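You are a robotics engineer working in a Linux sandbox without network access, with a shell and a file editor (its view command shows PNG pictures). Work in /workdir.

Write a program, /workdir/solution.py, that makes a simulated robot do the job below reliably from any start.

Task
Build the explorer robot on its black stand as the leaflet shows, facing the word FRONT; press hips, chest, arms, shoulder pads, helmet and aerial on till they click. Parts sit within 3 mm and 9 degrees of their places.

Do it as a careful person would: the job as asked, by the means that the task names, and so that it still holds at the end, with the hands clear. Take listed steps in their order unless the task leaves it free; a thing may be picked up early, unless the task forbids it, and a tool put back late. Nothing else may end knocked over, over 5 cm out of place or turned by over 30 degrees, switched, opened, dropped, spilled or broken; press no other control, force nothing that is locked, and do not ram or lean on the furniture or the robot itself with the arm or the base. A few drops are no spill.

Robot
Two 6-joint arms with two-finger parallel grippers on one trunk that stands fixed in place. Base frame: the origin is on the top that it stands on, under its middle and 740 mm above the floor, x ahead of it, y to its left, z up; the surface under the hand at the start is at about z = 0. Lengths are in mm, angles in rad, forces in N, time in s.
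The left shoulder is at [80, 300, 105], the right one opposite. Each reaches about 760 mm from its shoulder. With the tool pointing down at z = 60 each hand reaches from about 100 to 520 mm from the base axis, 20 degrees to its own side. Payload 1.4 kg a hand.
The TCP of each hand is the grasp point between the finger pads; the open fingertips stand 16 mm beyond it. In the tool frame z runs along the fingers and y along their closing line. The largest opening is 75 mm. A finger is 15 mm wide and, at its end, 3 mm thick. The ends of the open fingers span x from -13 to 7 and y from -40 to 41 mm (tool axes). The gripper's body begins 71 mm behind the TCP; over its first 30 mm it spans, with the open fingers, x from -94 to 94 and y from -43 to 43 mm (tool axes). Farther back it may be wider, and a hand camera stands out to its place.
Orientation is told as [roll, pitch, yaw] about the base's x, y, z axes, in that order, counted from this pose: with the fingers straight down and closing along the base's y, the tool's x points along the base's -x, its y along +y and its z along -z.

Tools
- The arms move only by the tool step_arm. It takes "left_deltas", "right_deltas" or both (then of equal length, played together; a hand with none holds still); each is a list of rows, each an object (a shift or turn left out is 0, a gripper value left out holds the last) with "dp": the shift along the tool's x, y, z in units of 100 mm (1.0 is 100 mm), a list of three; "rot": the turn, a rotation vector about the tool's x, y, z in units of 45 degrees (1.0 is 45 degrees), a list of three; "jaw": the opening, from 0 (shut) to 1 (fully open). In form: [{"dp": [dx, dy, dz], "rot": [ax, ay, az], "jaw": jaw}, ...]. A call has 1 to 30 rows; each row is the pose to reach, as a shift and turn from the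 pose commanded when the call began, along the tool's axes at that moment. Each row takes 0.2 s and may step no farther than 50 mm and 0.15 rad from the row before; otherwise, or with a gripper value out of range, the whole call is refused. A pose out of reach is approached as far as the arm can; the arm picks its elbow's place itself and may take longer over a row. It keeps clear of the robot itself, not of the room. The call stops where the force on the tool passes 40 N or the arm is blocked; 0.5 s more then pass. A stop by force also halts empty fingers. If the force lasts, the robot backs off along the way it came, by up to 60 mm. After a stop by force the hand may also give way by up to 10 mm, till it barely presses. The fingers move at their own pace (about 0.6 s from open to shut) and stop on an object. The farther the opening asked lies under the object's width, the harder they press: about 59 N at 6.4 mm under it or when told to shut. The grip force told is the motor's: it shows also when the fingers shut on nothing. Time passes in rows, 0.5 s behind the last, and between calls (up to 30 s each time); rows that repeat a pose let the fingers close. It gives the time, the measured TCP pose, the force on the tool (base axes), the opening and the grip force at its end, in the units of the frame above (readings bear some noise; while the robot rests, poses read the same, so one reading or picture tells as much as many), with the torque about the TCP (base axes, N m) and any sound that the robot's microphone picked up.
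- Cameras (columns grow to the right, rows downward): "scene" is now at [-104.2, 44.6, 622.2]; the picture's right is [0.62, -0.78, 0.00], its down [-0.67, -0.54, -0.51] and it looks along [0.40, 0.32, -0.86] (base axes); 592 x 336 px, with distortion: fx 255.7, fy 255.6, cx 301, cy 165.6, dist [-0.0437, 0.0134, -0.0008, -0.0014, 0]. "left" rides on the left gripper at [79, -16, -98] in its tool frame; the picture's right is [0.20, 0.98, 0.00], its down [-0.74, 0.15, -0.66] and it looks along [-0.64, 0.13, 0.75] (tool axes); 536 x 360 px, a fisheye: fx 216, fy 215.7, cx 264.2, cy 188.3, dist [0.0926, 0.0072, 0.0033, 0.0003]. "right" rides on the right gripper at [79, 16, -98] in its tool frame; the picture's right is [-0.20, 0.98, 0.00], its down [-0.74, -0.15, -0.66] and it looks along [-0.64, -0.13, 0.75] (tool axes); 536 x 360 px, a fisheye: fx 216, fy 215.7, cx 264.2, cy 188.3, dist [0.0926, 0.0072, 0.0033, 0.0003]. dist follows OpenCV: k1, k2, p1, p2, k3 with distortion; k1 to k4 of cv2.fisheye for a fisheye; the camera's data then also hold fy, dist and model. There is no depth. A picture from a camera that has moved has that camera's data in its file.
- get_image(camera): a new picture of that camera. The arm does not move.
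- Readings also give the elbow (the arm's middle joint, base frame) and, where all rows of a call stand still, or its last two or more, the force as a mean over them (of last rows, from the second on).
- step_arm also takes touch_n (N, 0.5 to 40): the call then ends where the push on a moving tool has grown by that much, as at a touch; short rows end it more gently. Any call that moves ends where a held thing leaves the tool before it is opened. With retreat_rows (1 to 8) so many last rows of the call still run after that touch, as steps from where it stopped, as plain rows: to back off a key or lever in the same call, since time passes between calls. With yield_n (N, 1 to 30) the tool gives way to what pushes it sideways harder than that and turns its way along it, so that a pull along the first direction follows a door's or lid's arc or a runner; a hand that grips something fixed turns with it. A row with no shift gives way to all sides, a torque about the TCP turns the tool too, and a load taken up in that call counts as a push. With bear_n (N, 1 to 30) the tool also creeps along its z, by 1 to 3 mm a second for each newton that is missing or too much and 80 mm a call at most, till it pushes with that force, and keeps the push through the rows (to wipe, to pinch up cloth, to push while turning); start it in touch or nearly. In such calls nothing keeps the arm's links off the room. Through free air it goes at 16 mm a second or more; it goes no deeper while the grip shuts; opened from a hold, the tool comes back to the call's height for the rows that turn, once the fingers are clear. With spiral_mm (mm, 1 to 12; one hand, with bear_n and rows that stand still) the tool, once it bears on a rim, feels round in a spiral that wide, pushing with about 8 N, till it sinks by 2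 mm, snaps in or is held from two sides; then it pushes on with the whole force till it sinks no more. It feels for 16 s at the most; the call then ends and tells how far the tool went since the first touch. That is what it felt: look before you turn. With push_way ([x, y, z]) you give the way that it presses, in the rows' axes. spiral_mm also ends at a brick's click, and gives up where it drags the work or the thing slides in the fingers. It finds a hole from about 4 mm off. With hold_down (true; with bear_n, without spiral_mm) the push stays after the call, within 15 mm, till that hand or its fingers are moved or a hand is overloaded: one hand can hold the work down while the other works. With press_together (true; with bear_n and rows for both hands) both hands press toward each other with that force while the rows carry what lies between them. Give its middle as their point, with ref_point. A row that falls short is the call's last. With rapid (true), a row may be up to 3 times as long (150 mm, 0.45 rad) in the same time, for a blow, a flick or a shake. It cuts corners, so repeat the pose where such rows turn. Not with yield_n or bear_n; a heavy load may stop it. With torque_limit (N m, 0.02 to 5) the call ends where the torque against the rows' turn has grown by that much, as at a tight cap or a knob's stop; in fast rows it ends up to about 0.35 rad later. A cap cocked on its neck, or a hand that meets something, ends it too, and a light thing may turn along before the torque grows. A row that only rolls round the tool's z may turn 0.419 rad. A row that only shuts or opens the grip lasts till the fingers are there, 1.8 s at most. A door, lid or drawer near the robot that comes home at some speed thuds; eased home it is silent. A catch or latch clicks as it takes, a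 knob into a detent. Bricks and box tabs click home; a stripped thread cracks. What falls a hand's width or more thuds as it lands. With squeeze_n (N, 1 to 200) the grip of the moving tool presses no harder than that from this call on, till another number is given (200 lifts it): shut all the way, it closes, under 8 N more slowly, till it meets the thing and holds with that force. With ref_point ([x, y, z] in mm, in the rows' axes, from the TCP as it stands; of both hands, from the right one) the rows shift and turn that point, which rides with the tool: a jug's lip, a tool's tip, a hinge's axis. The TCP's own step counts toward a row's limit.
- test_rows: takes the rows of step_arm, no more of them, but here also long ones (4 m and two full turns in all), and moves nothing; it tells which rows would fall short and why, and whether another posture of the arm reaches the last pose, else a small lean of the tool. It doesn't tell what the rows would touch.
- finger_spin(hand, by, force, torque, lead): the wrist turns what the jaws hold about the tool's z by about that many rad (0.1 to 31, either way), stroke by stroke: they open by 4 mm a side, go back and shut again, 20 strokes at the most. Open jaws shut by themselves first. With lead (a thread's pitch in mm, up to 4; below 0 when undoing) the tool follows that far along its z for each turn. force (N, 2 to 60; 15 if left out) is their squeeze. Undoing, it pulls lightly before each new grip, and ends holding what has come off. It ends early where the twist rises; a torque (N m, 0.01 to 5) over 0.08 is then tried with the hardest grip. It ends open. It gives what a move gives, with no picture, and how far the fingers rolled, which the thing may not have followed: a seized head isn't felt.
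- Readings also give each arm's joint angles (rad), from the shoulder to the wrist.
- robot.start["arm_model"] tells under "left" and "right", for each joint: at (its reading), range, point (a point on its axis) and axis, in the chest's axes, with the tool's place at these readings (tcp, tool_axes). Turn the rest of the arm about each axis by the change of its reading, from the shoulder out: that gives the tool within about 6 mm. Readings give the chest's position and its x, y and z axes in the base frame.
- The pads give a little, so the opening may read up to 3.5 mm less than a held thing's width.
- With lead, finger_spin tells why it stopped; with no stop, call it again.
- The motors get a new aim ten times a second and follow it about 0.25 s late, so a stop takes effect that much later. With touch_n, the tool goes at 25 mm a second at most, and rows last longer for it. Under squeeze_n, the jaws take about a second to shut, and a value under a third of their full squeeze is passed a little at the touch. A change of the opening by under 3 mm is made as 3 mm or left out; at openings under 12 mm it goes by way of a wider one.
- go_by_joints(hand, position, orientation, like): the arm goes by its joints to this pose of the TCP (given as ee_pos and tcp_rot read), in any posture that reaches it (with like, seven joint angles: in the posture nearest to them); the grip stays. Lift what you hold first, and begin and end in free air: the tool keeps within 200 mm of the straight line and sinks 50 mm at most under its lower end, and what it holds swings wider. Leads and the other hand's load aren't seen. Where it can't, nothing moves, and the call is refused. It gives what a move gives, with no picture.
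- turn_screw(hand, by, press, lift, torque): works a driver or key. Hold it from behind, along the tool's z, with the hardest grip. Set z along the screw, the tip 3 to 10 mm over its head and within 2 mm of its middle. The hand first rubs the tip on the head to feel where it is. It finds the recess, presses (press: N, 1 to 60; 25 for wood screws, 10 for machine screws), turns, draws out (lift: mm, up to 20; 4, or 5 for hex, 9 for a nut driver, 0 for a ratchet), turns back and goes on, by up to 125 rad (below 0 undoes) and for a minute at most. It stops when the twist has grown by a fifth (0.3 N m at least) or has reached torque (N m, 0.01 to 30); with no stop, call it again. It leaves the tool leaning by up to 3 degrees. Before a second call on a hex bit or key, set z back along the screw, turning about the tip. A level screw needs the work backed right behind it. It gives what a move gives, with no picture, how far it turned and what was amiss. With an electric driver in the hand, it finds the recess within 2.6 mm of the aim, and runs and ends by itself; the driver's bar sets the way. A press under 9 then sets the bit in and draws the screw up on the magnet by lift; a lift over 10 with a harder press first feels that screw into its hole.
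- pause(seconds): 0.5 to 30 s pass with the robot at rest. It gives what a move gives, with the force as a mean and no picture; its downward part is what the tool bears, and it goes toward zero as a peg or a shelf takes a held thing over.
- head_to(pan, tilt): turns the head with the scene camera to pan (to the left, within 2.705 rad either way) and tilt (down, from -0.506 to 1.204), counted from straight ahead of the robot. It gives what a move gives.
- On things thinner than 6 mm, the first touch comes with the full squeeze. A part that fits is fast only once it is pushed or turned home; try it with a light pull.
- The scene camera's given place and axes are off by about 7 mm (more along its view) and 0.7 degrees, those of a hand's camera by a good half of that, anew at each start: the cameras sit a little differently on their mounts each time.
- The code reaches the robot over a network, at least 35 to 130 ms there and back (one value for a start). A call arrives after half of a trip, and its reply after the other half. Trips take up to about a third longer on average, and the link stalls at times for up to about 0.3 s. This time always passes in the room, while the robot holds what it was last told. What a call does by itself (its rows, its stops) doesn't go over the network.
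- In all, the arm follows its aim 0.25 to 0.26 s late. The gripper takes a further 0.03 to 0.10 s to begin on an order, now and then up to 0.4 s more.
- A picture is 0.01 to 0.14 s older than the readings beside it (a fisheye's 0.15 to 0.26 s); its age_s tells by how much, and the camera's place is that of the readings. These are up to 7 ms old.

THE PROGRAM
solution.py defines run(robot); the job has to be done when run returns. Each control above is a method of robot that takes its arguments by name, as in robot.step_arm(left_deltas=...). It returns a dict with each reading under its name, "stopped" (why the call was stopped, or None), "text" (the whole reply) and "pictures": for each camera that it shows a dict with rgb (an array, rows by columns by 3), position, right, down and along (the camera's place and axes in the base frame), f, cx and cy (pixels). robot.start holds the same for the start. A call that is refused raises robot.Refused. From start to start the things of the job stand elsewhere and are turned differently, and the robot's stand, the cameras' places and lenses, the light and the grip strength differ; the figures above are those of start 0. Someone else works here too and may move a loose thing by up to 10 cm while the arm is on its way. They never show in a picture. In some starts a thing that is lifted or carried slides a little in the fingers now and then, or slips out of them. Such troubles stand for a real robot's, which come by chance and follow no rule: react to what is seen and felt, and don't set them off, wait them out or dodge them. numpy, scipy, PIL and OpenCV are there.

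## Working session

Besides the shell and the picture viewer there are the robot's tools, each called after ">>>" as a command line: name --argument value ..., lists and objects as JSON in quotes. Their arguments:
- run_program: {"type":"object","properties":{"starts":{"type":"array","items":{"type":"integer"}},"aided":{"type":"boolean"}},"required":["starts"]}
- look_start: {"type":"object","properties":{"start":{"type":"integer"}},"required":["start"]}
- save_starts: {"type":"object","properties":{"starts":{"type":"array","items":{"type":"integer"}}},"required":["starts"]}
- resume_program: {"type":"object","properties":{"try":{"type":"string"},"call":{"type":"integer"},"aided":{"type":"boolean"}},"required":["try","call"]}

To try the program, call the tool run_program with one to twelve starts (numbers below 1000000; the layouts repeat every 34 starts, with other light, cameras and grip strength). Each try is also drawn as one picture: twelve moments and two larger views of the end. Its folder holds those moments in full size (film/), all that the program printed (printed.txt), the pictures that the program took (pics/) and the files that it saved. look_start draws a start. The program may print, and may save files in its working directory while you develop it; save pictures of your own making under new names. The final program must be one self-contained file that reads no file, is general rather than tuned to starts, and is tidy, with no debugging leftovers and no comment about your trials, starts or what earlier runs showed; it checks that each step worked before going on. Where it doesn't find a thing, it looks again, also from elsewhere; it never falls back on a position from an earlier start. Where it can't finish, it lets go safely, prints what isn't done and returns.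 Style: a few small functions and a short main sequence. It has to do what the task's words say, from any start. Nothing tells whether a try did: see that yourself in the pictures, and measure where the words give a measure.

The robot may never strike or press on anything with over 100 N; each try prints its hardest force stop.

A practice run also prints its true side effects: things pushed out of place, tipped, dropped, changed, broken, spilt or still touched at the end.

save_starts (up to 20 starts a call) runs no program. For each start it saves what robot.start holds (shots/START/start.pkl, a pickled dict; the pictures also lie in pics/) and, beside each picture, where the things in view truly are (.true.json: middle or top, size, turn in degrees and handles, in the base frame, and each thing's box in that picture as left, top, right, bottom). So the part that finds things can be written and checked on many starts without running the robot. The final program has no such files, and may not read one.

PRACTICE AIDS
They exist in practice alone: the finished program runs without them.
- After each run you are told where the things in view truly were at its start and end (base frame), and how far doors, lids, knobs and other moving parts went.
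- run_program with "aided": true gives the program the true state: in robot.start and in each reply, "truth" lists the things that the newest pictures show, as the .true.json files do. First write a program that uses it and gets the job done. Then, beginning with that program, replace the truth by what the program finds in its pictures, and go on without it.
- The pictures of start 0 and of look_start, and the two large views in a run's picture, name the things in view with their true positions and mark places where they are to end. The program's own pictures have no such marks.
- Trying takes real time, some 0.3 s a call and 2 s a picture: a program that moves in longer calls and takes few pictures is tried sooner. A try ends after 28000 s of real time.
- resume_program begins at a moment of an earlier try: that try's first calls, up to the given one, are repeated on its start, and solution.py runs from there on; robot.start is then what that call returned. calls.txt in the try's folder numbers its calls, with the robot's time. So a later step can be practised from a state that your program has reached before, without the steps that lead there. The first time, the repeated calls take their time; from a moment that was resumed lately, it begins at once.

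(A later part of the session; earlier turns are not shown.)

```bash
cd /workdir && cat kin.py cam.py calib.py
```

```text
import numpy as np
from scipy.spatial.transform import Rotation as Rot
DOWN = np.diag([-1.0, 1.0, -1.0])
SIDE = {"left": 1.0, "right": -1.0}
LIMITS = np.array([[-2.583, 3.019], [-1.536, 2.059], [0.035, 3.054], [-1.536, 1.536], [0.035, 3.107], [-2.059, 2.059]])
def rx(a):
    c, s = np.cos(a), np.sin(a)
    return np.array([[1, 0, 0], [0, c, -s], [0, s, c]])
def ry(a):
    c, s = np.cos(a), np.sin(a)
    return np.array([[c, 0, s], [0, 1, 0], [-s, 0, c]])
def rz(a):
    c, s = np.cos(a), np.sin(a)
    return np.array([[c, -s, 0], [s, c, 0], [0, 0, 1]])
def pose(R=np.eye(3), p=(0, 0, 0)):
    T = np.eye(4); T[:3, :3] = R; T[:3, 3] = p
    return T
def inv(T):
    return pose(T[:3, :3].T, -T[:3, :3].T @ T[:3, 3])
def rotvec(R): return Rot.from_matrix(R[:3,:3]).as_rotvec()
def chain(q, hand='left'):
    s = SIDE[hand]
    base = np.array([60.0, 300 * s, 105]); A = rz(-s * q[0])
    sh = base + A @ [20, 0, 0]
    el = sh + A @ ry(q[1]) @ [0, 0, 264]
    wr = el + A @ ry(q[1] + q[2] - np.pi / 2) @ [245, 0, 60]
    B = A @ ry(q[1] + q[2] + q[3] - np.pi)
    w2 = wr + B @ [0, 0, -74]
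    C = B @ rx(s * (q[4] - np.pi / 2)) @ rz(s * q[5])
    T = pose(C @ DOWN, w2 + C @ [-44, 0, -166.25])
    pts = np.array([base, sh, el, wr, w2, w2])
    axes = np.array([[0, 0, -s], A[:, 1], A[:, 1], A[:, 1], s * B[:, 0], s * C[:, 2]])
    return T, pts, axes
def fk(q, hand='left'): return chain(q, hand)[0]
def jac(q, hand='left'):
    T, pts, axes = chain(q, hand)
    return np.vstack([np.cross(axes, T[:3, 3] - pts).T, axes.T])
def ik(T, hand='left'):
    s = SIDE[hand]
    C = T[:3, :3] @ DOWN
    w2 = T[:3, 3] - C @ [-44, 0, -166.25] - [60.0, 300 * s, 105]
    yaw = np.arctan2(w2[1], w2[0])
    M = rz(-yaw) @ C
    phi = np.arctan2(M[0, 2], M[2, 2]); e = np.arcsin(np.clip(-M[1, 2], -1, 1)); f = np.arctan2(M[1, 0], M[1, 1])
    wr = rz(-yaw) @ w2 - ry(phi) @ [0, 0, -74] - [20, 0, 0]
    d = np.hypot(wr[0], wr[2]); L = np.hypot(245, 60)
    c = (d * d - 264 ** 2 - L * L) / (2 * 264 * L)
    if abs(c) > 1: return None
    bend = np.arccos(c)
    q2 = np.arctan2(wr[0], wr[2]) - np.arctan2(L * np.sin(bend), 264 + L * np.cos(bend))
    q3 = bend + np.arctan2(60, 245)
    return np.array([-s * yaw, q2, q3, phi + np.pi - q2 - q3, s * e + np.pi / 2, s * f])
def margin(q):
    return -1 if q is None else min((q - LIMITS[:, 0]).min(), (LIMITS[:, 1] - q).min())
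def tool(yaw, pitch, roll=0):
    return rz(np.radians(yaw)) @ ry(-np.radians(pitch)) @ rx(np.radians(roll)) @ DOWN
def readpose(r, hand='left'):
    return pose(Rot.from_euler('xyz', r[hand + '_tcp_rot']).as_matrix() @ DOWN, r[hand + '_ee_pos'])
def readq(r, hand='left'):
    return np.delete(r[hand + '_joint angles'], 2)
import numpy as np, cv2, copy
from kin import *
GRID = 20.0
class Picture:
    def __init__(self, data):
        self.rgb = data["rgb"].astype(np.float32)
        self.focal = np.array([data["f"], data["fy"]]); self.centre = np.array([data["cx"], data["cy"]])
        self.dist = np.array(data["dist"], float); self.fisheye = data["model"] == "fisheye"
        axes = np.array([data["right"], data["down"], data["along"]], float).T
        u, _, vt = np.linalg.svd(axes)
        self.told = pose(u @ vt, data["position"]); self.pose = self.told.copy()
    paints = own = info = None; blockers = ()
    def shows(self, uv, rim=3):
        return ((uv > rim) & (uv < np.array(self.rgb.shape[1::-1]) - 1 - rim)).all(-1)
    def pixels(self, v):
        k = self.dist
        if self.fisheye:
            r = np.hypot(v[..., 0], v[..., 1]) + 1e-9
            a = np.arctan2(r, v[..., 2]); a2 = a * a
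            n = v[..., :2] * (a * (1 + a2 * (k[0] + a2 * (k[1] + a2 * (k[2] + a2 * k[3])))) / r)[..., None]
        else:
            z = np.maximum(v[..., 2], 1e-3)
            x, y = v[..., 0] / z, v[..., 1] / z; r2 = np.minimum(x * x + y * y, 4)
            g = 1 + r2 * (k[0] + r2 * (k[1] + r2 * k[4]))
            n = np.stack([x * g + 2 * k[2] * x * y + k[3] * (r2 + 2 * x * x), y * g + k[2] * (r2 + 2 * y * y) + 2 * k[3] * x * y], -1)
        return n * self.focal + self.centre
    def project(self, P, T=None):
        T = self.pose if T is None else T
        return self.pixels((P - T[:3, 3]) @ T[:3, :3])
    def rays(self, uv):
        n = (np.asarray(uv, float) - self.centre) / self.focal; k = self.dist
        if self.fisheye:
            d = np.hypot(n[..., 0], n[..., 1]) + 1e-9; a = np.minimum(d, 1.5)
            for _ in range(5):
                a2 = a * a
                a = a - (a * (1 + a2 * (k[0] + a2 * (k[1] + a2 * (k[2] + a2 * k[3])))) - d) / (1 + a2 * (3 * k[0] + a2 * (5 * k[1] + a2 * (7 * k[2] + 9 * a2 * k[3]))))
            return np.concatenate([n * (np.sin(a) / d)[..., None], np.cos(a)[..., None]], -1)
        v = np.concatenate([n, np.ones(n.shape[:-1] + (1,))], -1)
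        for _ in range(8):
            v[..., :2] += (np.asarray(uv) - self.pixels(v)) / self.focal
        return v / np.linalg.norm(v, axis=-1, keepdims=True)
    def on_level(self, uv, z=0.0):
        d = self.rays(uv) @ self.pose[:3, :3].T
        return self.pose[:3, 3] + d * ((z - self.pose[2, 3]) / np.minimum(d[..., 2:], -1e-6))
def sample(im, uv):
    sh = uv.shape[:-1]
    m = np.ascontiguousarray(uv.reshape(-1, 1, 2) if len(sh) != 2 else uv, np.float32)
    return cv2.remap(im, m, None, cv2.INTER_LINEAR, borderMode=cv2.BORDER_REPLICATE).reshape(sh + im.shape[2:])
def matmask(pic):
    L = np.log(cv2.GaussianBlur(pic.rgb, (0, 0), 1.2) + 6)
    gr, bg = L[..., 1] - L[..., 0], L[..., 2] - L[..., 1]
    return ((gr > 0.16) & (bg > -0.45) & (bg < 0.03)).astype(np.uint8)
def ridges(pic):
    """unit rays of points on the grid lines and normals of planes through line and camera"""
    mask = cv2.erode(matmask(pic), np.ones((5, 5), np.uint8))
    g = np.log(cv2.GaussianBlur(pic.rgb @ np.float32([.3, .4, .3]), (0, 0), 1.1) + 6)
    d = lambda im, x, y: cv2.Sobel(im, cv2.CV_32F, x, y, ksize=3) / (8 if x + y == 1 else 4)
    gx, gy, xx, yy, xy = d(g, 1, 0), d(g, 0, 1), d(g, 2, 0), d(g, 0, 2), d(g, 1, 1)
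    a, b = (cv2.GaussianBlur(t, (0, 0), 0.7) for t in ((xx - yy) / 2, xy))
    lam = (xx + yy) / 2 - np.hypot(a, b)
    y, x = np.nonzero((mask > 0) & (lam < -0.004) & (np.hypot(a, b) > -0.3 * lam))
    w = -lam * (lam < 0) * mask
    a2, b2 = (cv2.GaussianBlur(t * w, (0, 0), 2.0)[y, x] for t in (a, b))
    ang = 0.5 * np.arctan2(-b2, -a2); n = np.stack([np.cos(ang), np.sin(ang)], 1)
    t = -(gx[y, x] * n[:, 0] + gy[y, x] * n[:, 1]) / lam[y, x]
    ok = np.abs(t) < 0.55
    uv = (np.stack([x, y], 1) + n * t[:, None])[ok]; n = n[ok]
    r = pic.rays(uv); m = np.cross(r, pic.rays(uv + n[:, ::-1] * [1, -1]))
    return r, m / np.linalg.norm(m, axis=1, keepdims=True), -lam[y, x][ok], uv
def turn(w): return Rot.from_rotvec(w).as_matrix()
def level(R, r, m, w):
    for s in (0.2, 0.12, 0.08, 0.05, 0.05, 0.04, 0.04):
        M = m @ R.T; ax = (np.abs(M[:, 1]) < np.abs(M[:, 0])).astype(int)
        e = M[np.arange(len(M)), ax]; J = np.cross(M, np.eye(3)[ax])
        W = w / (1 + (e / s) ** 2) ** 2 * ((r @ R[2]) < -0.15)
        R = turn(-np.linalg.solve(J.T * W @ J + 1e-3 * np.eye(3), J.T * W @ e)) @ R
    return R
def gridterms(T, r, m):
    D = r @ T[:3, :3].T; M = m @ T[:3, :3].T; i = np.arange(len(r))
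    ax = (np.abs(M[:, 0]) < np.abs(M[:, 1])).astype(int)   # coordinate that is constant along the line
    h = T[2, 3]; s = -h / np.minimum(D[:, 2], -1e-3)
    off = D[i, ax] * s; c = T[ax, 3] + off
    e = (c + GRID / 2) % GRID - GRID / 2
    N = np.eye(3)[ax] * h + np.outer(off, [0, 0, 1]); rho = np.hypot(h, off); N /= rho[:, None]
    k = 216 / s
    res = e * h / rho * k; gap = GRID * h / rho * k
    J = np.hstack([N * k[:, None], np.cross(D, N) * 216])
    ok = (D[:, 2] < -0.1) & (gap > 5) & (np.abs(M[i, 1 - ax]) < 0.2)
    return res, J, gap, ok, c, ax
def shifted(T, d): return pose(turn(d[3:]) @ T[:3, :3], T[:3, 3] + d[:3])
def gridfit(T, r, m, w, scales=(3, 2, 2, 1.2, 1.2, 0.7, 0.7, 0.5, 0.5)):
    for s in scales:
        res, J, gap, ok, c, ax = gridterms(T, r, m)
        W = w * ok * (gap > 4 * s) / (1 + (res / s) ** 2) ** 2
        H = J.T * W @ J
        T = shifted(T, -np.linalg.solve(H + np.diag([.1] * 3 + [3000] * 3), J.T * W @ res))
    res, J, gap, ok, c, ax = gridterms(T, r, m)
    return T, H, float((w * ok * (np.abs(res) < 0.7)).sum()), float((w*ok).sum())
def gridpose(pic, T, wide=True):
    r, m, w, uv = ridges(pic); w = np.minimum(w / 0.015, 1)
    if len(r) < 100: return None
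    R = level(T[:3, :3], r, m, w); best = None
    for tilt in ([0,0,0],[.015,0,0],[-.015,0,0],[0,.015,0],[0,-.015,0]):
        T1 = pose(turn(tilt)@R, T[:3, 3]); res, J, gap, ok, c, ax = gridterms(T1, r, m)
        ok &= gap > 9
        hs = np.arange(-25, 25.1, 1.0) + T[2, 3]; off = (c - T[ax, 3]) / T[2, 3]
        Z = np.array([np.exp(2j * np.pi / GRID * (T[a, 3] + np.outer(hs, off[ok & (ax == a)]))) @ w[ok & (ax == a)] for a in (0, 1)])
        k = np.abs(Z).sum(0).argmax()
        T1[:3, 3] = [*(T[:2, 3] - np.angle(Z[:, k]) * GRID / 2 / np.pi), hs[k]]
        out = gridfit(T1, r, m, w)
        if best is None or out[2] > best[2]: best = out
    return best
from cam import *

class Calibration:
    """Where an arm's tool and camera truly are, learnt from the mat's grid.

    Unknowns, six of each: joint offsets, joint play, give under gravity, place of the trunk, camera mount."""
    SPREAD = np.array([.035] * 6 + [.003, .001, .001, .002, .001, .001] + [1e-5, .006, .004, .006, .008, 1e-5]
                      + [60, 60, 3, .005, .008, .15] + [4] * 3 + [.005] * 3)

    def __init__(self, hand, mount):
        self.hand, self.mount0 = hand, mount
        self.x = np.zeros(30); self.x[[13, 15, 16, 22]] = .006, .005, .01, -.017; self.cov = np.diag(self.SPREAD ** 2)
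        self.prior = np.diag(self.SPREAD ** -2.0); self.pull = self.prior @ self.x
        self.seen = []

    def terms(self, q, push):
        T, points, axes = chain(q, self.hand)
        lever = np.cross((T @ [-40, 0, -110, 1])[:3] - points, [0, 0, -1])
        load = np.einsum("ij,ij->i", lever, axes) / [1, 300, 300, 100, 100, 100]
        return np.hstack([np.eye(6), np.diag(np.tanh(push / .004)), np.diag(load)])

    def trunk(self):
        return shifted(np.eye(4), self.x[18:24])

    def mount(self):
        return shifted(self.mount0, self.x[24:])

    def tool(self, q, push=np.zeros(6)):
        return self.trunk() @ fk(q + self.terms(q, push) @ self.x[:18], self.hand)

    def joints(self, T, push=np.zeros(6)):
        q = ik(inv(self.trunk()) @ T, self.hand)
        return None if q is None else q - self.terms(q, push) @ self.x[:18]

    def camera(self, q, B):
        T, points, axes = chain(q + B @ self.x[:18], self.hand)
        C = T @ self.mount()
        J = np.zeros((6, 30))
        J[:, :18] = np.vstack([np.cross(axes, C[:3, 3] - points).T, axes.T]) @ B
        J[:, 18:24] = np.eye(6); J[:3, 21:24] = np.cross(np.eye(3), C[:3, 3]).T
        J[:3, 24:27] = J[3:, 27:] = T[:3, :3]
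        return self.trunk() @ C, J

    def pin_mount(self, mount):
        """Takes in where the camera sees the point between the fingers."""
        A = np.zeros((3, 30)); A[:, 24:27] = np.eye(3); A[:, 27:] = np.cross(self.mount0[:3, 3], np.eye(3)).T
        self.prior += A.T @ A / .15 ** 2; self.pull += A.T @ A[:, 24:] @ difference(mount, self.mount0) / .15 ** 2
        self.solve()

    def learn(self, q, push, C, cov):
        self.seen = self.seen[-79:] + [(q, self.terms(q, push), C, np.linalg.inv(cov + NOISE))]
        self.solve()

    def solve(self):
        for _ in range(2):
            H, g = self.prior.copy(), self.pull - self.prior @ self.x
            for q, B, C, W in self.seen:
                model, J = self.camera(q, B)
                e = difference(C, model)
                W = W / (1 + e @ W @ e / 25)
                H += J.T @ W @ J; g += J.T @ W @ e
            self.cov = np.linalg.inv(H); self.x = self.x + self.cov @ g

NOISE = np.diag(np.array([.6] * 3 + [.003] * 3) ** 2)
def difference(A, B):
    return np.r_[A[:3, 3] - B[:3, 3], rotvec(A[:3, :3] @ B[:3, :3].T)]

def grid_pose(pic, C, mat):
    """The camera's pose by the mat's grid, to within whole squares, and its covariance; None where too little of it shows."""
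    out = gridpose(pic, inv(mat) @ C)
    if out is None or out[2] < 200 or out[2] < .66 * out[3]:
        return None
    A = np.kron(np.eye(2), mat[:3, :3])
    return mat @ out[0], A @ np.linalg.inv(out[1] + np.diag([.01] * 3 + [100] * 3)) @ A.T * 4

def unwrap(cal, pic, mat):
    """Picks the grid's square by the calibration: the pose, its misfit, and by how much the next square is worse."""
    C, J = cal.camera(pic.q, cal.terms(pic.q, pic.push))
    T, cov = pic.grid
    W = np.linalg.inv(J @ cal.cov @ J.T + NOISE + cov)
    near = np.rint(mat[:3, :2].T @ (C - T)[:3, 3] / GRID)
    poses = [pose(p=mat[:3, :2] @ (near + [i, j]) * GRID) @ T for i in (-1, 0, 1) for j in (-1, 0, 1)]
    misfit = np.array([difference(U, C) @ W @ difference(U, C) for U in poses])
    return poses[misfit.argmin()], misfit.min(), np.sort(misfit)[1] - misfit.min()

def find_mat(pic, C):
    """A frame on the mat's grid, fixed so that the camera of this picture stands where it is thought to."""
    r, m, w, uv = ridges(pic)
    lines = np.cross(m @ C[:3, :3].T, [0, 0, 1])
    frame = pose(rz(np.angle(np.minimum(w, .015) @ np.exp(4j * np.arctan2(lines[:, 1], lines[:, 0]))) / 4), (0, 0, .3))
    guess = inv(frame) @ C
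    T = gridpose(pic, guess)[0]
    return pose(p=C[:3, 3] * [1, 1, 0]) @ pose(rz(-difference(T, guess)[5])) @ pose(p=-(frame @ T)[:3, 3] * [1, 1, 0]) @ frame
```

```bash
cd /workdir && cat shapes.py fit.py parts.py
```

```text
from calib import *
from scipy.spatial import ConvexHull

PAINTS = ["white", "grey", "black", "purple", "orange", "blue", "yellow", "green", "mat", "wood", "hole", "any"]
HOLE, ANY = PAINTS.index("hole"), PAINTS.index("any")

def ring(z, wx, wy, c=0.0, x=0.0, y=0.0):
    """Corners of a level rectangle, cut off by c."""
    a, b = wx / 2, wy / 2
    return [(x + i * u, y + j * v, z) for u, v in ([(a - c, b), (a, b - c)] if c else [(a, b)]) for i in (-1, 1) for j in (-1, 1)]

def disc(z, d, x=0.0, y=0.0):
    return [(x + d / 2 * np.cos(a), y + d / 2 * np.sin(a), z) for a in np.arange(16) * np.pi / 8]

def block(z0, z1, *size, **at):
    return ring(z0, *size, **at) + ring(z1, *size, **at)

def rod(z0, z1, d, **at):
    return disc(z0, d, **at) + disc(z1, d, **at)

def peg(z0, z1, w, tip, **at):
    return block(z0, z1 - tip, w, w, **at) + ring(z1, w - 2 * tip * .6, w - 2 * tip * .6, **at)

class Shape:
    """A union of painted convex solids."""

    def __init__(self, *solids):
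        self.solids = solids
        self.points = np.vstack([p for _, p in solids]).astype(float)
        planes, first, paint, edges, start = [], [], [], [], 0
        for name, points in solids:
            hull = ConvexHull(points)
            alike = (np.abs(hull.equations[:, None] - hull.equations) < [.02, .02, .02, .3]).all(-1)
            faces, face = np.unique(alike.argmax(1), return_inverse=True)
            for i, corners in enumerate(hull.simplices):
                for k, j in enumerate(hull.neighbors[i]):
                    if face[i] < face[j]:
                        edges.append([*np.delete(corners, k) + start, face[i] + len(planes), face[j] + len(planes)])
            first.append(len(planes)); planes += list(hull.equations[faces]); paint += [PAINTS.index(name)] * len(faces)
            start += len(points)
        self.planes, self.first, self.paint, self.edges = map(np.array, (planes, first, paint, edges))
        self.solid = np.searchsorted(self.first, np.arange(len(planes)), "right") - 1
        self.low, self.high = self.points.min(0), self.points.max(0)
        ends = self.points[self.edges[:, :2]]
        dots = np.vstack([np.linspace(a, b, int(np.linalg.norm(b - a) / 7) + 2) for a, b in ends])
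        self.dots = dots[np.unique(np.rint(dots / 3), axis=0, return_index=True)[1]]
        self.middle, self.radius = (self.low + self.high) / 2, np.linalg.norm(self.high - self.low) / 2

    def cast(self, T, origin, rays):
        """Distance along each ray to the shape standing at T (inf for a miss), and the face that it meets."""
        o, r = (origin - T[:3, 3]) @ T[:3, :3], rays @ T[:3, :3]
        reach, face = np.full(len(r), np.inf), np.zeros(len(r), int)
        v = self.middle - o
        near = np.nonzero(v @ v - np.maximum(r @ v, 0) ** 2 < self.radius ** 2)[0]
        if len(near):
            slope = (r[near] @ self.planes[:, :3].T).astype(np.float32) + np.float32(1e-9)
            t = -(self.planes[:, :3] @ o + self.planes[:, 3]).astype(np.float32) / slope
            enter = np.where(slope < 0, t, -np.inf)
            a = np.maximum.reduceat(enter, self.first, 1)
            a[(a > np.minimum.reduceat(np.where(slope > 0, t, np.inf), self.first, 1)) | (a < 0)] = np.inf
            reach[near] = a.min(1)
            face[near] = np.where(self.solid == a.argmin(1)[:, None], enter, -np.inf).argmax(1)
        return reach, face

    def gap(self, T, points):
        """How far points lie outside the shape (at least); below zero inside."""
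        local = (points - T[:3, 3]) @ T[:3, :3]
        return np.maximum.reduceat(local @ self.planes[:, :3].T + self.planes[:, 3], self.first, -1).min(-1)

def apply(T, points):
    return points @ T[:3, :3].T + T[:3, 3]

def unit(v):
    return v / np.linalg.norm(v, axis=-1, keepdims=True)

FINGER = [(14.7, -3.8, 6.3, .1, 2.6), (8.7, -11, 6.1, .3, 3.8), (-6.3, -23.3, 6, .6, 5.9), (-23.3, -33.7, 8.6, .5, 9.1),
          (-46.3, -51, 9.4, 1.1, 17.4), (-63, -56, 11, 1, 24)]

from functools import lru_cache

def finger_solids(width, count):
    cuts = [[[(x, s * (width / 2 + gap + t), z) for x in (a, b) for t in (0, thick)] for z, a, b, gap, thick in FINGER] for s in (-1, 1)]
    return [("any", c[k] + c[k + 1]) for c in cuts for k in range(count)]

@lru_cache(100)
def gripper(width):
    """The fingers at an opening, and the body behind them, in the tool frame."""
    return Shape(*finger_solids(width, 5), ("any", block(-100, -63, 106, max(86, width + 50), x=-41)))

LENS = pose(np.array([[.203, -.738, -.643], [.979, .153, .133], [0, -.657, .754]]), (79, -16, -98))
WRIST = Shape(("any", apply(LENS, np.array(block(-24, 3, 24, 24)))), ("any", block(-135, -100, 76, 30, x=34, y=-16)),
              ("any", rod(-200, -100, 72, x=-44)))
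from shapes import *

class Outline:
    """Points on the edges of a shape that a picture can show, each with the paints expected on its two sides."""

    def __init__(self, shape, T, pic, others=(), spacing=3.0):
        eye = pic.pose[:3, 3]; self.pic = pic; shape = pic.own or shape
        facing = shape.planes @ (inv(T) @ pic.pose[:, 3]) > 0
        a, b, f, g = shape.edges.T
        sharp = np.einsum("ij,ij->i", shape.planes[f, :3], shape.planes[g, :3]) < .9
        a, b, f, g = shape.edges[(facing[f] != facing[g]) | (facing[f] & sharp)].T
        corners = pic.project(apply(T, shape.points))
        count = np.minimum(np.linalg.norm(corners[a] - corners[b], axis=1) / spacing + .65, 60).astype(int)
        part = (np.arange(count.sum()) - np.repeat(np.cumsum(count) - count, count) + .5) / np.repeat(count, count)
        a, b, f = (np.repeat(v, count) for v in (a, b, f))
        P = apply(T, shape.points[a] + (shape.points[b] - shape.points[a]) * part[:, None])
        along = unit(shape.points[b] - shape.points[a]) @ T[:3, :3].T
        ray, far = unit(P - eye), np.linalg.norm(P - eye, axis=1)
        side = unit(np.cross(ray, along) + 1e-9)
        rays = unit(np.vstack([ray - side * .002, ray + side * .002]))
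        reach, face = shape.cast(T, eye, rays)
        paint, own = np.where(reach < np.inf, shape.paint[face], ANY), reach < np.inf
        for other, U in [*others, *pic.blockers]:
            d, k = other.cast(U, eye, rays)
            paint, own, reach = np.where(d < reach, other.paint[k], paint), own & (reach <= d), np.minimum(d, reach)
        reach, face, paint, own = (v.reshape(2, -1) for v in (reach, face, paint, own))
        mine = own & (shape.solid[face] == shape.solid[f])
        seen = mine.any(0) & (mine | (reach > far * .985)).all(0)
        flush = own.all(0) & (paint[0] == paint[1]) & ((shape.planes[face[0], :3] * shape.planes[face[1], :3]).sum(1) > .9)
        uv = pic.project(P)
        keep = seen & ~flush & pic.shows(uv)
        self.points, self.uv, self.paint, self.source = P[keep], uv[keep], paint[:, keep], (a[keep], b[keep], part[keep])
        step = pic.project(P + along * .1)[keep] - self.uv
        across = pic.project(P + side * .1)[keep] - self.uv
        self.normal = unit(step[:, ::-1] * [1, -1] + 1e-12)
        gain = (across * self.normal).sum(1) * 10
        self.normal *= np.sign(gain)[:, None]
        self.slope = side[keep] * np.abs(gain)[:, None]
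        self.weight = np.where(self.paint[0] == self.paint[1], .3, 1.0)

    def motion(self, pivot):
        """Pixels that each edge point moves across its edge for a shift, and a turn about pivot, of the shape."""
        return np.hstack([self.slope, np.cross(self.points - pivot, self.slope)])

    def profile(self, reach):
        """How well the picture shows each edge at half-pixel steps across it."""
        n = int(2 * reach); s = np.arange(-n - 5, n + 6) / 2
        uv = self.uv[:, None] + self.normal[:, None] * s[:, None]
        along = self.normal[:, None, ::-1] * [1, -1]
        c = sum(sample(self.pic.rgb, uv + k * along) for k in (-1, 0, 1)) / 3
        cut = lambda v, k: v[:, 5 + k:v.shape[1] - 5 + k]
        level = np.sqrt(cut(c, 0).sum(-1) + 30) * .8
        fine, wide = (np.linalg.norm(cut(c, k) - cut(c, -k), axis=-1) / level for k in (2, 5))
        peak = cut(np.pad(fine, ((0, 0), (5, 5)), "edge"), -2) + cut(np.pad(fine, ((0, 0), (5, 5)), "edge"), 2)
        strong = np.minimum(fine, wide) * np.clip(2 * fine / (peak + 1e-3), 0, 1.5) ** 2
        score = strong / (strong + 1.5)
        if self.pic.paints is not None:
            x, y = (np.clip(np.rint(uv[..., k]).astype(int), 0, self.pic.rgb.shape[1 - k] - 1) for k in (0, 1))
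            for k, way in ((0, -4), (1, 4)):
                mine, facing = self.paint[k], self.paint[1 - k]
                like = cut(self.pic.paints[y, x, np.where(mine == ANY, facing, mine)[:, None]], way)
                score *= np.where((mine == ANY)[:, None], 1 - .5 * like, .15 + .85 * like)
        return score, fine

    def misses(self, reach):
        """Pixels from each edge point to the edge that the picture shows, and how far that can be trusted."""
        score, fine = self.profile(reach + .5)
        s = (np.arange(fine.shape[1]) - fine.shape[1] // 2) / 2
        l, m, r = fine[:, :-2], fine[:, 1:-1], fine[:, 2:]
        value = score[:, 1:-1] * (m >= l) * (m > r)
        i, k = np.arange(len(m)), (value / (1 + (s[1:-1] / reach) ** 2)).argmax(1)
        l, m, r = l[i, k], m[i, k], r[i, k]
        return s[1:-1][k] + np.clip((r - l) / (2 * m - l - r + 1e-6), -1, 1) / 4, value[i, k] * self.weight

def moved(T, d, pivot):
    return pose(p=pivot + d[:3]) @ pose(turn(d[3:])) @ pose(p=-pivot) @ T

def search(shape, T, pics, axes, spans, others=(), pivot=None, steps=7):
    """The best pose on a lattice about T; axes are the six-vectors of shift and turn along which it spans."""
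    pivot = apply(T, shape.middle) if pivot is None else pivot
    lattice = np.stack(np.meshgrid(*[np.linspace(-s, s, 2 * steps + 1) for s in spans]), -1).reshape(-1, len(spans)) @ axes
    total = np.zeros(len(lattice))
    for pic in pics:
        line = Outline(shape, T, pic, others, 4.0)
        if len(line.uv):
            offset = np.rint(2 * line.motion(pivot) @ lattice.T).astype(int)
            n = min(np.abs(offset).max() + 1, 120)
            score = line.profile(n / 2)[0]
            width = int(n / steps / 2) * 2 + 1
            score = cv2.blur(cv2.dilate(score, np.ones((1, width), np.uint8)), (width, 1))
            total += line.weight @ np.take_along_axis(score, np.clip(offset, -n, n) + n, 1)
    return moved(T, lattice[total.argmax()], pivot)

def refine(shape, T, pics, info, others=(), anchor=None, reaches=(3, 2, 1.5, 1.5)):
    """Fits the edges; info (6 by 6) ties the pose to anchor. Gives the pose, the share of edges found and their number."""
    anchor = T if anchor is None else anchor
    for reach in reaches:
        pivot = T[:3, 3]; J, e, w, full = [np.zeros((0, 6))], [[]], [[]], [[]]
        for pic in pics:
            line = Outline(shape, T, pic, others)
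            if len(line.uv):
                miss, trust = line.misses(reach)
                J.append(line.motion(pivot)); e.append(miss); w.append(trust); full.append(line.weight)
        J, e, w, full = (np.concatenate(v) for v in (J, e, w, full))
        d, off = np.zeros(6), difference(anchor, T)
        for scale in (reach / 2, reach / 3, reach / 3):
            W = w / (1 + ((e - J @ d) / scale) ** 2) ** 2
            d = np.linalg.solve(J.T * W @ J + info, J.T * W @ e + info @ off)
        T = moved(T, d, pivot)
    return T, float(W.sum() / (full.sum() + 3)), float(full.sum())

LEVEL = np.eye(6)[[0, 1, 5]]
STANDING = np.diag([1e-2, 1e-2, 1e4, 1e7, 1e7, 3.0])
from fit import *

X, Y, Z = np.eye(3)
SLANT = [unit(X + Y), unit(X - Y)]

class Kind:
    """A sort of part: its shape, and where it can be gripped as (point, closing axis, width, drawback)."""

    def __init__(self, name, solids, grips=(), turns=1, mouth=0, shy=0):
        self.name, self.shape, self.grips, self.turns = name, Shape(*solids), grips, turns
        self.mouth, self.shy, self.round = np.array([0, 0, mouth]), X * shy, turns > 4

def socket(z, width):
    return "hole", block(z, z + .05, width, width)

def bore(z, width, **at):
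    return "hole", rod(z, z + .05, width, **at)

def arm_kind(name, s):
    x = s * 18.2
    return Kind(name, [("white", block(63, 75, 17, 16.6, x=s * .5)), ("white", block(18, 75, 18, 18, 1.4, x=x)),
                       ("white", block(0, 18, 20, 45, 3.3, x=x, y=-11.5)), ("grey", block(0, 22, 20, 20, 2.6, x=x, y=-44)),
                       socket(75, 7.9), bore(22, 8.6, x=x, y=-44)],
                [((s * 6, 0, 68), Y, 18, 0), ((x, 0, 62), Y, 18, 1), ((s * 9.6, 0, 69), X, 35, 1), ((x, 0, 40), Y, 18, 4)], mouth=63, shy=s * .6)

BOOT = Kind("boot", [("purple", block(0, 8.8, 28, 44, 3, y=-4) + ring(16, 24, 26, 2.5, y=1)),
                     ("grey", block(0, 4.8, 22, 9.3, 2, y=-29.4) + ring(8.8, 22, 3.2, 1.5, y=-27.8)), socket(16, 10.3)],
            [((0, 0, 7), X, 28, 0)])
KNEE = [(s * w / 2, y, z) for z, w, out in ((24, 9, -15), (33, 17.5, -20.6), (43.6, 12.4, -15.7)) for y in (out, -11.5) for s in (-1, 1)]
SHIN = Kind("shin", [("white", ring(0, 28, 29, 4) + ring(15.5, 28, 31, 4, y=1) + ring(44, 22.3, 23.4, 3.2)), ("purple", KNEE), socket(44, 10.3)],
            [((0, 0, 14), X, 28, 0)])
THIGH = Kind("thigh", [("grey", ring(0, 22, 22, 4) + ring(18, 26, 26, 4) + ring(36, 22, 22, 4)), socket(36, 10.3)],
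             [((0, 0, 18), X, 26, 0), ((0, 0, 18), Y, 26, 0)], 4)
HIPS = Kind("hips", [("white", block(0, 12, 68, 28, 4) + ring(20, 58.5, 26.4, 4)), ("white", peg(20, 50, 11.6, 2.5)),
                     ("orange", block(2, 16.5, 15.6, 6, y=-14.6))],
            [((0, -1.8, 10), Y, 31.6, 0), ((0, 0, 33), X, 11.6, 1), ((0, 0, 33), Y, 11.6, 1)])
WAIST = Kind("waist", [("black", ring(0, 30, 22, 4) + ring(8, 34, 26, 4) + ring(16, 30, 22, 4)), socket(16, 12.3)],
             [((0, 0, 8), X, 34, 0), ((0, 0, 8), Y, 26, 0)], 2)
CHEST = Kind("chest", [("purple", ring(0, 45.5, 30, 4) + ring(26, 60, 36, 5, y=-1) + ring(46, 56, 30, 5)), ("grey", peg(46, 58, 9.6, 2.4)),
                       ("white", block(20, 35.5, 23.5, 6, y=-18.1)), ("grey", block(6, 12, 24, 28, y=30)), ("grey", peg(12, 24.5, 7.2, 2.5, y=32.3))]
             + [("grey", solid) for s in (-1, 1) for solid in (block(14, 30, 19, 20, x=s * 36.8), peg(30, 53.7, 7.1, 2.4, x=s * 39))],
             [((0, -2, 30), Y, 38, 0), ((0, 0, 53), X, 9.6, 3), ((0, 0, 53), Y, 9.6, 3), ((38, 0, 24), Y, 20, 6), ((-38, 0, 24), Y, 20, 6)])
RIGHT_ARM, LEFT_ARM = arm_kind("right arm", -1), arm_kind("left arm", 1)
PAD = Kind("shoulder pad", [("orange", block(0, 10, 20, 28, 3) + ring(16, 14.3, 18.5, 3))], [((0, 0, 7), X, 20, 0), ((0, 0, 7), Y, 28, 0)], 2)
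BACKPACK = Kind("backpack", [("grey", block(0, 22, 59, 24, 4)), bore(22, 16.8, x=18), bore(22, 16.8, x=-18)],
                [((0, 0, 14), X, 59, 0), ((0, 0, 14), Y, 24, 0), ((0, 6, 16), X, 59, 1), ((0, -6, 16), X, 59, 1)], 2)
TANK = Kind("tank", [("blue", disc(0, 13.5) + rod(1.3, 36.2, 16) + disc(42.2, 9.2)), ("grey", rod(42.2, 46, 5))], [((0, 0, 32), X, 16, 0)], 24)
HELMET = Kind("helmet", [("white", ring(0, 24.3, 24.3, 4.3) + block(8, 23, 32, 30, 4.7) + ring(30, 22.4, 22.4, 4.4)), ("white", peg(30, 38.4, 6.1, 2)),
                         ("blue", block(11.2, 20, 22, 5, y=-14.6))],
              [((0, 0, 15), X, 32, 0), ((0, -1, 15), Y, 32, 0)] + [((0, 0, 15), axis, 37.2, 4) for axis in SLANT])
RODS = [[(s * x, y, z) for x, z in ((8.2, 7.6), (5.6, 10), (23.9, 24.8), (21.3, 27.4)) for y in (-2.1, 2.1)] for s in (-1, 1)]
AERIAL = Kind("aerial", [("orange", block(0, 13.6, 16, 16, 2))] + [("orange", solid) for solid in RODS],
              [((0, 0, 8), Y, 16, 0), ((17, 0, 20), Y, 4.2, 8), ((-17, 0, 20), Y, 4.2, 8)], 2)
FLAG = Kind("flag", [("grey", rod(0, 88, 8)), ("green", [(x, y, z) for y in (-.5, .5) for x, z in ((4, 63), (4, 86), (32, 74.5))])],
            [((0, 0, 48), rz(a) @ X, 8, 0) for a in np.radians(range(0, 180, 15))])
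LANTERN = Kind("lantern", [("black", rod(0, 26.7, 7.8)), ("yellow", rod(26.7, 44, 14)), ("yellow", disc(44, 14) + rod(52.4, 57, 22))],
               [((0, 0, 36), X, 14, 1), ((0, 0, 55), X, 22, 0)], 24)
STAND = Kind("stand", [("black", ring(0, 132, 96, 17, y=-4) + ring(16, 124.4, 88.4, 15, y=-4))] + [("grey", peg(16, 124.2, 9.5, 3, x=x)) for x in (-21, 21)])
RACK = Kind("rack", [("black", block(0, 20, 28, 96, 3)), bore(20, 9.4, y=32), bore(20, 9.4, y=-32)], turns=2)

# The leaflet's steps: the part's kind, the step that carries it (None: the stand), its seat on that,
# how far above the seat it begins to engage, and whether it clicks.
STEPS = [(BOOT, None, (-21, 0, 16), 108, False), (BOOT, None, (21, 0, 16), 108, False),
         (SHIN, None, (-21, 0, 32), 92, False), (SHIN, None, (21, 0, 32), 92, False),
         (THIGH, None, (-21, 0, 76), 48, False), (THIGH, None, (21, 0, 76), 48, False),
         (HIPS, None, (0, 0, 112), 12, True), (WAIST, 6, (0, 0, 20), 30, False), (CHEST, 6, (0, 0, 36), 14, True),
         (RIGHT_ARM, 8, (-39, 0, -33), 23.7, True), (LEFT_ARM, 8, (39, 0, -33), 23.7, True),
         (PAD, 8, (-39, 0, 42), 11.7, True), (PAD, 8, (39, 0, 42), 11.7, True),
         (BACKPACK, 8, (0, 32.3, 12), 12.5, False), (TANK, 13, (-18, 0, 8), 14, False), (TANK, 13, (18, 0, 8), 14, False),
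         (HELMET, 8, (0, 0, 46), 12, True), (AERIAL, 16, (0, 0, 30), 8.4, True),
         (FLAG, 9, (-18.2, -44, 6), 16, False), (LANTERN, 10, (18.2, -44, 6), 16, False)]
```

```bash
cd /workdir && cat arm.py plan.py
```

```text
from parts import *

STIFFNESS = np.array([90, 90, 90, 10, 10, 10]) * 1e3
OPEN = 75.0
MAT_TOP = .3

def friction(q):
    """How far each joint trails its command; it grows with the weight that the joint bears."""
    T, points, axes = chain(q)
    lever = np.abs((np.cross((T @ [-40, 0, -110, 1])[:3] - points, [0, 0, -1]) * axes).sum(1))
    return np.array([.0035, .001, .002, .009, .009, .01]) + lever * [0, 4.6e-5, 4.4e-5, 7e-5, 7e-5, 0]

def lifted(T, height):
    return pose(p=(0, 0, height)) @ T

def between(A, B, step=8.0):
    """Poses on the straight way from A (left out) to B."""
    d = difference(B, A)
    n = int(max(np.linalg.norm(d[:3]) / step, np.linalg.norm(d[3:]) * 150 / step)) + 1
    return [shifted(A, d * k / n) for k in range(1, n + 1)]

class Arm:
    """The left arm: moves in joint space with its friction allowed for, and knows from the mat where it truly is."""

    def __init__(self, robot):
        self.robot, self.mat, self.fix = robot, None, np.eye(4)
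        self.read(robot.start)
        self.cal = Calibration("left", inv(readpose(robot.start)) @ Picture(robot.start["pictures"]["left"]).told)
        self.opening, self.side, self.sag = OPEN, np.zeros(6), np.array([0, 0, .005, -.002, 0, 0])
        self.heard = []
        self.take_over()

    def read(self, reply):
        self.reply, self.q, self.width = reply, ik(readpose(reply)), reply["left_width"]
        if self.q is None:
            self.q = readq(reply)

    def take_over(self):
        """Makes the present pose the commanded one, so that later rows count from a known pose."""
        self.aim = self.q.copy()
        T = fk(self.aim)
        self.read(self.robot.go_by_joints(hand="left", position=T[:3, 3].tolist(),
                                          orientation=Rot.from_matrix(T[:3, :3] @ DOWN).as_euler("xyz").tolist()))

    def send(self, aims, opening=None):
        """Commands joint angles, one row each. False if the robot cut the move short."""
        rows = [self.aim]
        for aim in aims:
            aim, last = np.clip(aim, LIMITS[:, 0] + .003, LIMITS[:, 1] - .003), rows[-1]
            for n in range(1, 99):
                poses = [fk(last + (aim - last) * k / n) for k in range(n + 1)]
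                steps = np.array([difference(a, b) for a, b in zip(poses, poses[1:])])
                if np.linalg.norm(steps[:, :3], axis=1).max() < 48 and np.linalg.norm(steps[:, 3:], axis=1).max() < .145:
                    break
            rows += [last + (aim - last) * k / n for k in range(1, n + 1)]
        self.opening = self.opening if opening is None else float(np.clip(opening, 0, OPEN))
        for first in range(1, len(rows), 30):
            part = rows[first:first + 30]
            deltas = [inv(fk(self.aim)) @ fk(q) for q in part]
            self.read(self.robot.step_arm(left_deltas=[
                {"dp": (D[:3, 3] / 100).tolist(), "rot": (rotvec(D) * 4 / np.pi).tolist(), "jaw": self.opening / OPEN} for D in deltas]))
            self.aim = part[-1]
            self.heard.append(self.reply.get("heard") or "")
            if self.reply["stopped"] or "reach" in self.reply["text"]:
                print("move cut short:", self.reply["stopped"], [l for l in self.reply["text"].split("\n") if "reach" in l])
                self.take_over()
                return False
        return True

    def follow(self, path, opening=None, rest=2):
        """Runs through joint angles, each command ahead of its joint by the friction."""
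        aims, last = [], self.q
        for q in path:
            self.side = np.clip(self.side + (q - last) / .002, -1, 1)
            aims.append(q + self.side * friction(q) - self.sag); last = q
        return self.send(aims + aims[-1:] * rest, opening)

    def tool(self, q=None):
        return self.fix @ self.cal.tool(self.q if q is None else q, self.side * .01)

    def joints(self, T):
        return self.cal.joints(inv(self.fix) @ T, self.side * .01)

    def slide(self, T, step=8.0, **how):
        """Moves the tool straight to T."""
        path = [self.joints(U) for U in between(self.tool(), T, step)]
        return all(margin(q) > 0 for q in path) and self.follow(path, **how)

    def slack(self):
        """The command under which every joint stays where it is, in the middle of its friction."""
        return self.q - self.sag

    def shake_to(self, q):
        """Arrives at joint angles in a dying wobble, which friction cannot hold back."""
        self.side = np.ones(6)
        self.send([q - self.sag + friction(q) * size * (-1) ** k for k, size in enumerate(np.linspace(3, 1.1, 7))] + [q - self.sag] * 2)

    def point_jacobian(self, point):
        T, points, axes = chain(self.q)
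        return np.cross(axes, apply(T, point) - points).T

    def miss(self, T, point):
        """How far the shoulder and the two wrist joints have to carry a point of the tool to where the pose T puts it."""
        J = self.cal.trunk()[:3, :3] @ self.point_jacobian(point)[:, [1, 3, 4]]
        turns = np.linalg.solve(J, apply(T, point) - apply(self.tool(), point))
        return turns, turns * np.linalg.norm(J, axis=0)

    def nudge(self, T, point, tolerance=.35):
        """Taps the wrist joints along till a point of the tool lies on the shoulder's arc through its goal."""
        boost = np.zeros(2)
        for self.rounds in range(10):
            turns, miss = (v[1:] for v in self.miss(T, point))
            busy = np.abs(miss) > tolerance
            if not busy.any():
                break
            tap, was = np.zeros(6), self.q
            tap[3:5] = busy * np.sign(turns) * np.minimum(.019 + 1.8 * np.abs(turns) + boost, .06)
            self.send([self.slack() + tap, self.slack(), self.slack()])
            done = (self.q - was)[3:5] / turns
            boost += busy * np.select([done < .3, done > 1.5], [.003, -.003])

    def sink(self, depth, point, more=0.0):
        """Lowers a point of the tool by the shoulder alone, and then by more with the wrist drawing it inward."""
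        J, band = self.point_jacobian(point), friction(self.q)
        turn_by = depth / -J[2, 1]
        aims = [self.slack() + np.eye(6)[1] * a for a in np.linspace(.7 * band[1], band[1] + turn_by, 5)]
        if more:
            out = self.outward()
            extra = np.linalg.solve(np.array([out, Z]) @ J[:, [1, 3]], [-1.5, -more])
            aims += [aims[-1] + [0, k * extra[0], 0, k * extra[1] + band[3], 0, 0] for k in (.3, .65, 1)]
        self.side[1] = 1
        self.send(aims + aims[-1:] * 2)

    def outward(self):
        """The level direction from the arm's base to its hand."""
        return unit((self.tool()[:3, 3] - apply(self.cal.trunk(), chain(self.q)[1][0])) * [1, 1, 0])

    def push(self, base, point, force):
        """Commands the arm beyond base by as much as it takes to bear on a point with this force."""
        return self.send([base + self.point_jacobian(point).T @ (force @ self.cal.trunk()[:3, :3]) / STIFFNESS] * 2)

    def grip(self, opening):
        self.send([self.aim] * 2, opening)

    def snap(self):
        """A picture with the arm's state."""
        pic = Picture(self.robot.get_image(camera="left")["pictures"]["left"])
        pic.q, pic.push, pic.width, pic.grid = self.q, self.side * .01, self.width, None
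        return pic

    def expect(self, pic):
        return self.cal.camera(pic.q, self.cal.terms(pic.q, pic.push))[0]

    def set_pose(self, pic, C):
        pic.pose, pic.tool = C, C @ inv(self.cal.mount())
        pic.blockers = [(gripper(round(pic.width) + 1), pic.tool)]

    def calibrate(self, pics):
        """Learns the arm's errors from a round of pictures, the surest first. Gives those whose pose the grid told."""
        seed = max(pics, key=lambda pic: len(ridges(pic)[0]))
        self.mat = find_mat(seed, self.expect(seed))
        left, done = list(pics), []
        while left:
            for pic in left:
                pic.grid = pic.grid or grid_pose(pic, self.expect(pic), self.mat)
            options = [(unwrap(self.cal, pic, self.mat), pic) for pic in left if pic.grid and (done or pic is seed)]
            options = [(lead, C, pic) for (C, misfit, lead), pic in options if misfit < 100]
            if not options:
                break
            _, C, pic = max(options, key=lambda o: o[0])
            pic.pose = C
            self.cal.learn(pic.q, pic.push, C, pic.grid[1])
            left.remove(pic); done.append(pic)
        self.fit_fingers(pics)
        for pic in done:
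            self.set_pose(pic, pic.pose)
        return done

    def look(self):
        """A picture whose pose is taken from the mat's grid where that shows, which also improves the calibration."""
        pic = self.snap()
        C = self.expect(pic)
        pic.grid = grid_pose(pic, C, self.mat)
        if pic.grid:
            U, misfit, lead = unwrap(self.cal, pic, self.mat)
            pic.info = misfit, lead
            if misfit < 150 and lead > 15:
                cov = pic.grid[1]
                C = shifted(U, cov @ np.linalg.solve(cov + 4 * NOISE, difference(C, U)))
                self.cal.learn(pic.q, pic.push, U, cov)
        self.set_pose(pic, C)
        self.fix = pic.tool @ inv(self.cal.tool(pic.q, pic.push))
        return pic

    def fit_fingers(self, pics):
        """Finds where the camera truly sits on the hand from the fingers in its pictures."""
        views = []
        for pic in pics:
            view = copy.copy(pic); view.pose, view.blockers, view.paints = self.cal.mount0, (), None
            view.own = Shape(*finger_solids(max(pic.width, .1), 4)); views.append(view)
        T = np.eye(4)
        for span in (12, 4):
            T = search(views[0].own, T, views, np.eye(6)[:3], [span] * 3)
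        T, share, _ = refine(views[0].own, T, views, np.diag([.01] * 3 + [3e5] * 3))
        self.cal.pin_mount(inv(T) @ self.cal.mount0)
        return share
from arm import *
from functools import cached_property

class Thing:
    def __init__(self, kind, T):
        self.kind, self.shape, self.pose = kind, kind.shape, T

BODY = Shape(("any", rod(0, 150, 110, x=60, y=300)), ("any", rod(0, 600, 110, x=-10, y=0)))

def distance(a, A, b, B, far):
    """The gap between two shapes, told up to far."""
    if np.linalg.norm(apply(A, a.middle) - apply(B, b.middle)) > a.radius + b.radius + far:
        return far
    for one, T, two, U in ((a, A, b, B), (b, B, a, A)):
        dots = apply(inv(U) @ T, one.dots)
        dots = dots[((dots > two.low - far) & (dots < two.high + far)).all(1)]
        if len(dots):
            far = min(far, two.gap(np.eye(4), dots).min())
    return far

def clearance(arm, q, width, obstacles, held=None, far=8.0, floor=0.0):
    """How near the arm at these joint angles, and what it holds (shape, pose in the tool), come to the table and the obstacles."""
    T = arm.tool(q)
    joints = apply(arm.cal.trunk(), chain(q)[1])
    links = np.vstack([np.linspace(joints[2], joints[3], 8), joints[4]])
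    bodies = [(gripper(round(width)), T), (WRIST, T)] + ([(held[0], T @ held[1])] if held else [])
    gap = min(far, *[apply(U, shape.points)[:, 2].min() + floor for shape, U in bodies])
    for other, V in obstacles:
        if other is not BODY and np.linalg.norm(links - apply(V, other.middle), axis=1).min() < other.radius + 40 + far:
            gap = min(gap, other.gap(V, links).min() - 40)
        for shape, U in bodies:
            gap = min(gap, distance(shape, U, other, V, max(gap, 0)))
        if gap < 0:
            break
    return gap

def raised(q, height):
    """Joint angles with the tool brought up to a height, leaning as it must."""
    goal = np.r_[fk(q)[:2, 3], height]
    for _ in range(12 if height > fk(q)[2, 3] else 0):
        J, e = jac(q), goal - fk(q)[:3, 3]
        free = np.diag(np.clip(np.minimum(q - LIMITS[:, 0], LIMITS[:, 1] - q) * 4 - .3, .01, 1))
        A = np.vstack([J[:3], J[3:] * 40]) @ free
        d = free @ np.linalg.solve(A.T @ A + 300 * np.eye(6), A.T @ np.r_[e * 40 / max(40, np.linalg.norm(e)), 0, 0, 0])
        q = np.clip(q + d, LIMITS[:, 0] + .05, LIMITS[:, 1] - .05)
    return q

def route(arm, goal, width, obstacles, held=None):
    """Corners of a free way in joint space from where the arm is to goal, or None."""
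    ends = [(arm.tool(q), clearance(arm, q, width, obstacles, held, 20)) for q in (arm.q, goal)]

    def free(a, b):
        n = int(np.abs(b - a) @ [500, 500, 400, 250, 200, 120] / 25) + 1
        for k in np.random.default_rng(0).permutation(n) + .5:
            q = a + (b - a) * k / n
            need = min([20] + [gap - 3 + .15 * np.linalg.norm(difference(arm.tool(q), T) * [1, 1, 1, 100, 100, 100]) for T, gap in ends])
            if clearance(arm, q, width, obstacles, held, need + .1) < need:
                return False
        return True

    rng = np.random.default_rng(1)
    for attempt in range(60):
        height = (0, 90, 130, 180, 240, 300, 360)[attempt] if attempt < 7 else rng.uniform(100, 380)
        way = [arm.q, raised(arm.q, height), raised(goal, height), goal]
        if attempt >= 7:
            via = (way[1] + way[2]) / 2 + rng.normal(0, .25, 6)
            way = [arm.q] + way[1:2] * rng.integers(2) + [np.clip(via, LIMITS[:, 0] + .1, LIMITS[:, 1] - .1)] + way[2:3] * rng.integers(2) + [goal]
        if all(free(a, b) for a, b in zip(way, way[1:])):
            for k in (len(way) - 2, 1):
                if 0 < k < len(way) - 1 and free(way[k - 1], way[k + 1]):
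                    del way[k]
            return way[1:]

class Grasp:
    """The tool's pose in a part's frame."""

    def __init__(self, kind, G, width, drawback):
        self.kind, self.G, self.width, self.drawback = kind, G, width, drawback

    @cached_property
    def fits(self):
        """Whether the hand keeps clear of the rest of the part."""
        near = lambda shape: distance(shape, self.G, self.kind.shape, np.eye(4), 5)
        return near(gripper(round(self.width + 1))) > -.2 and near(gripper(round(self.width + 10))) > 2.5 and near(WRIST) > 4

@lru_cache(None)
def grasps(kind):
    found = []
    for point, axis, width, drawback in kind.grips:
        for y in (axis, -axis)[:1 if kind.round else 2]:
            for lean in np.radians(range(0, 360, 5)):
                z = Rot.from_rotvec(y * lean).apply([0, 0, -1])
                for depth in (3, 8):
                    G = pose(np.array([np.cross(y, z), y, z]).T, point - z * depth)
                    rise = max(0, 2.5 - apply(G, gripper(20).points[:16])[:, 2].min())
                    found.append(Grasp(kind, lifted(G, rise), width, drawback + (depth - 3) / 5 + rise / 5))
    return found

def comfort(arm, T):
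    """Joint angles for a tool pose and how awkward it is; None where it is not to be had."""
    if T[2, 2] > -.2 or T[2, 0] > .8:
        return None
    q = arm.joints(T)
    if margin(q) < .08 or q[2] < .4:
        return None
    lean = np.degrees(np.arctan2(-T[2, 0], -T[2, 2]))
    return q, ((lean - 30) / 20) ** 2 + 3 * max(0, 1 - margin(q) / .3) + 3 * max(0, 1 - (q[2] - .4) / .4)

def way_out(arm, T, width, obstacles, need, length=40):
    """A pose to which the open hand can draw back straight from T, or None."""
    back = -T[:3, 2]
    for way in (back, unit(back + [0, 0, 1]), np.array([0, 0, 1.]), unit(back * [1, 1, .2])):
        end = pose(p=way * length) @ T
        path = [arm.joints(U) for U in between(T, end, 14)]
        if all(margin(q) > .04 and q[2] > .33 and clearance(arm, q, width, obstacles, far=need + .1) > need for q in path):
            return end
```

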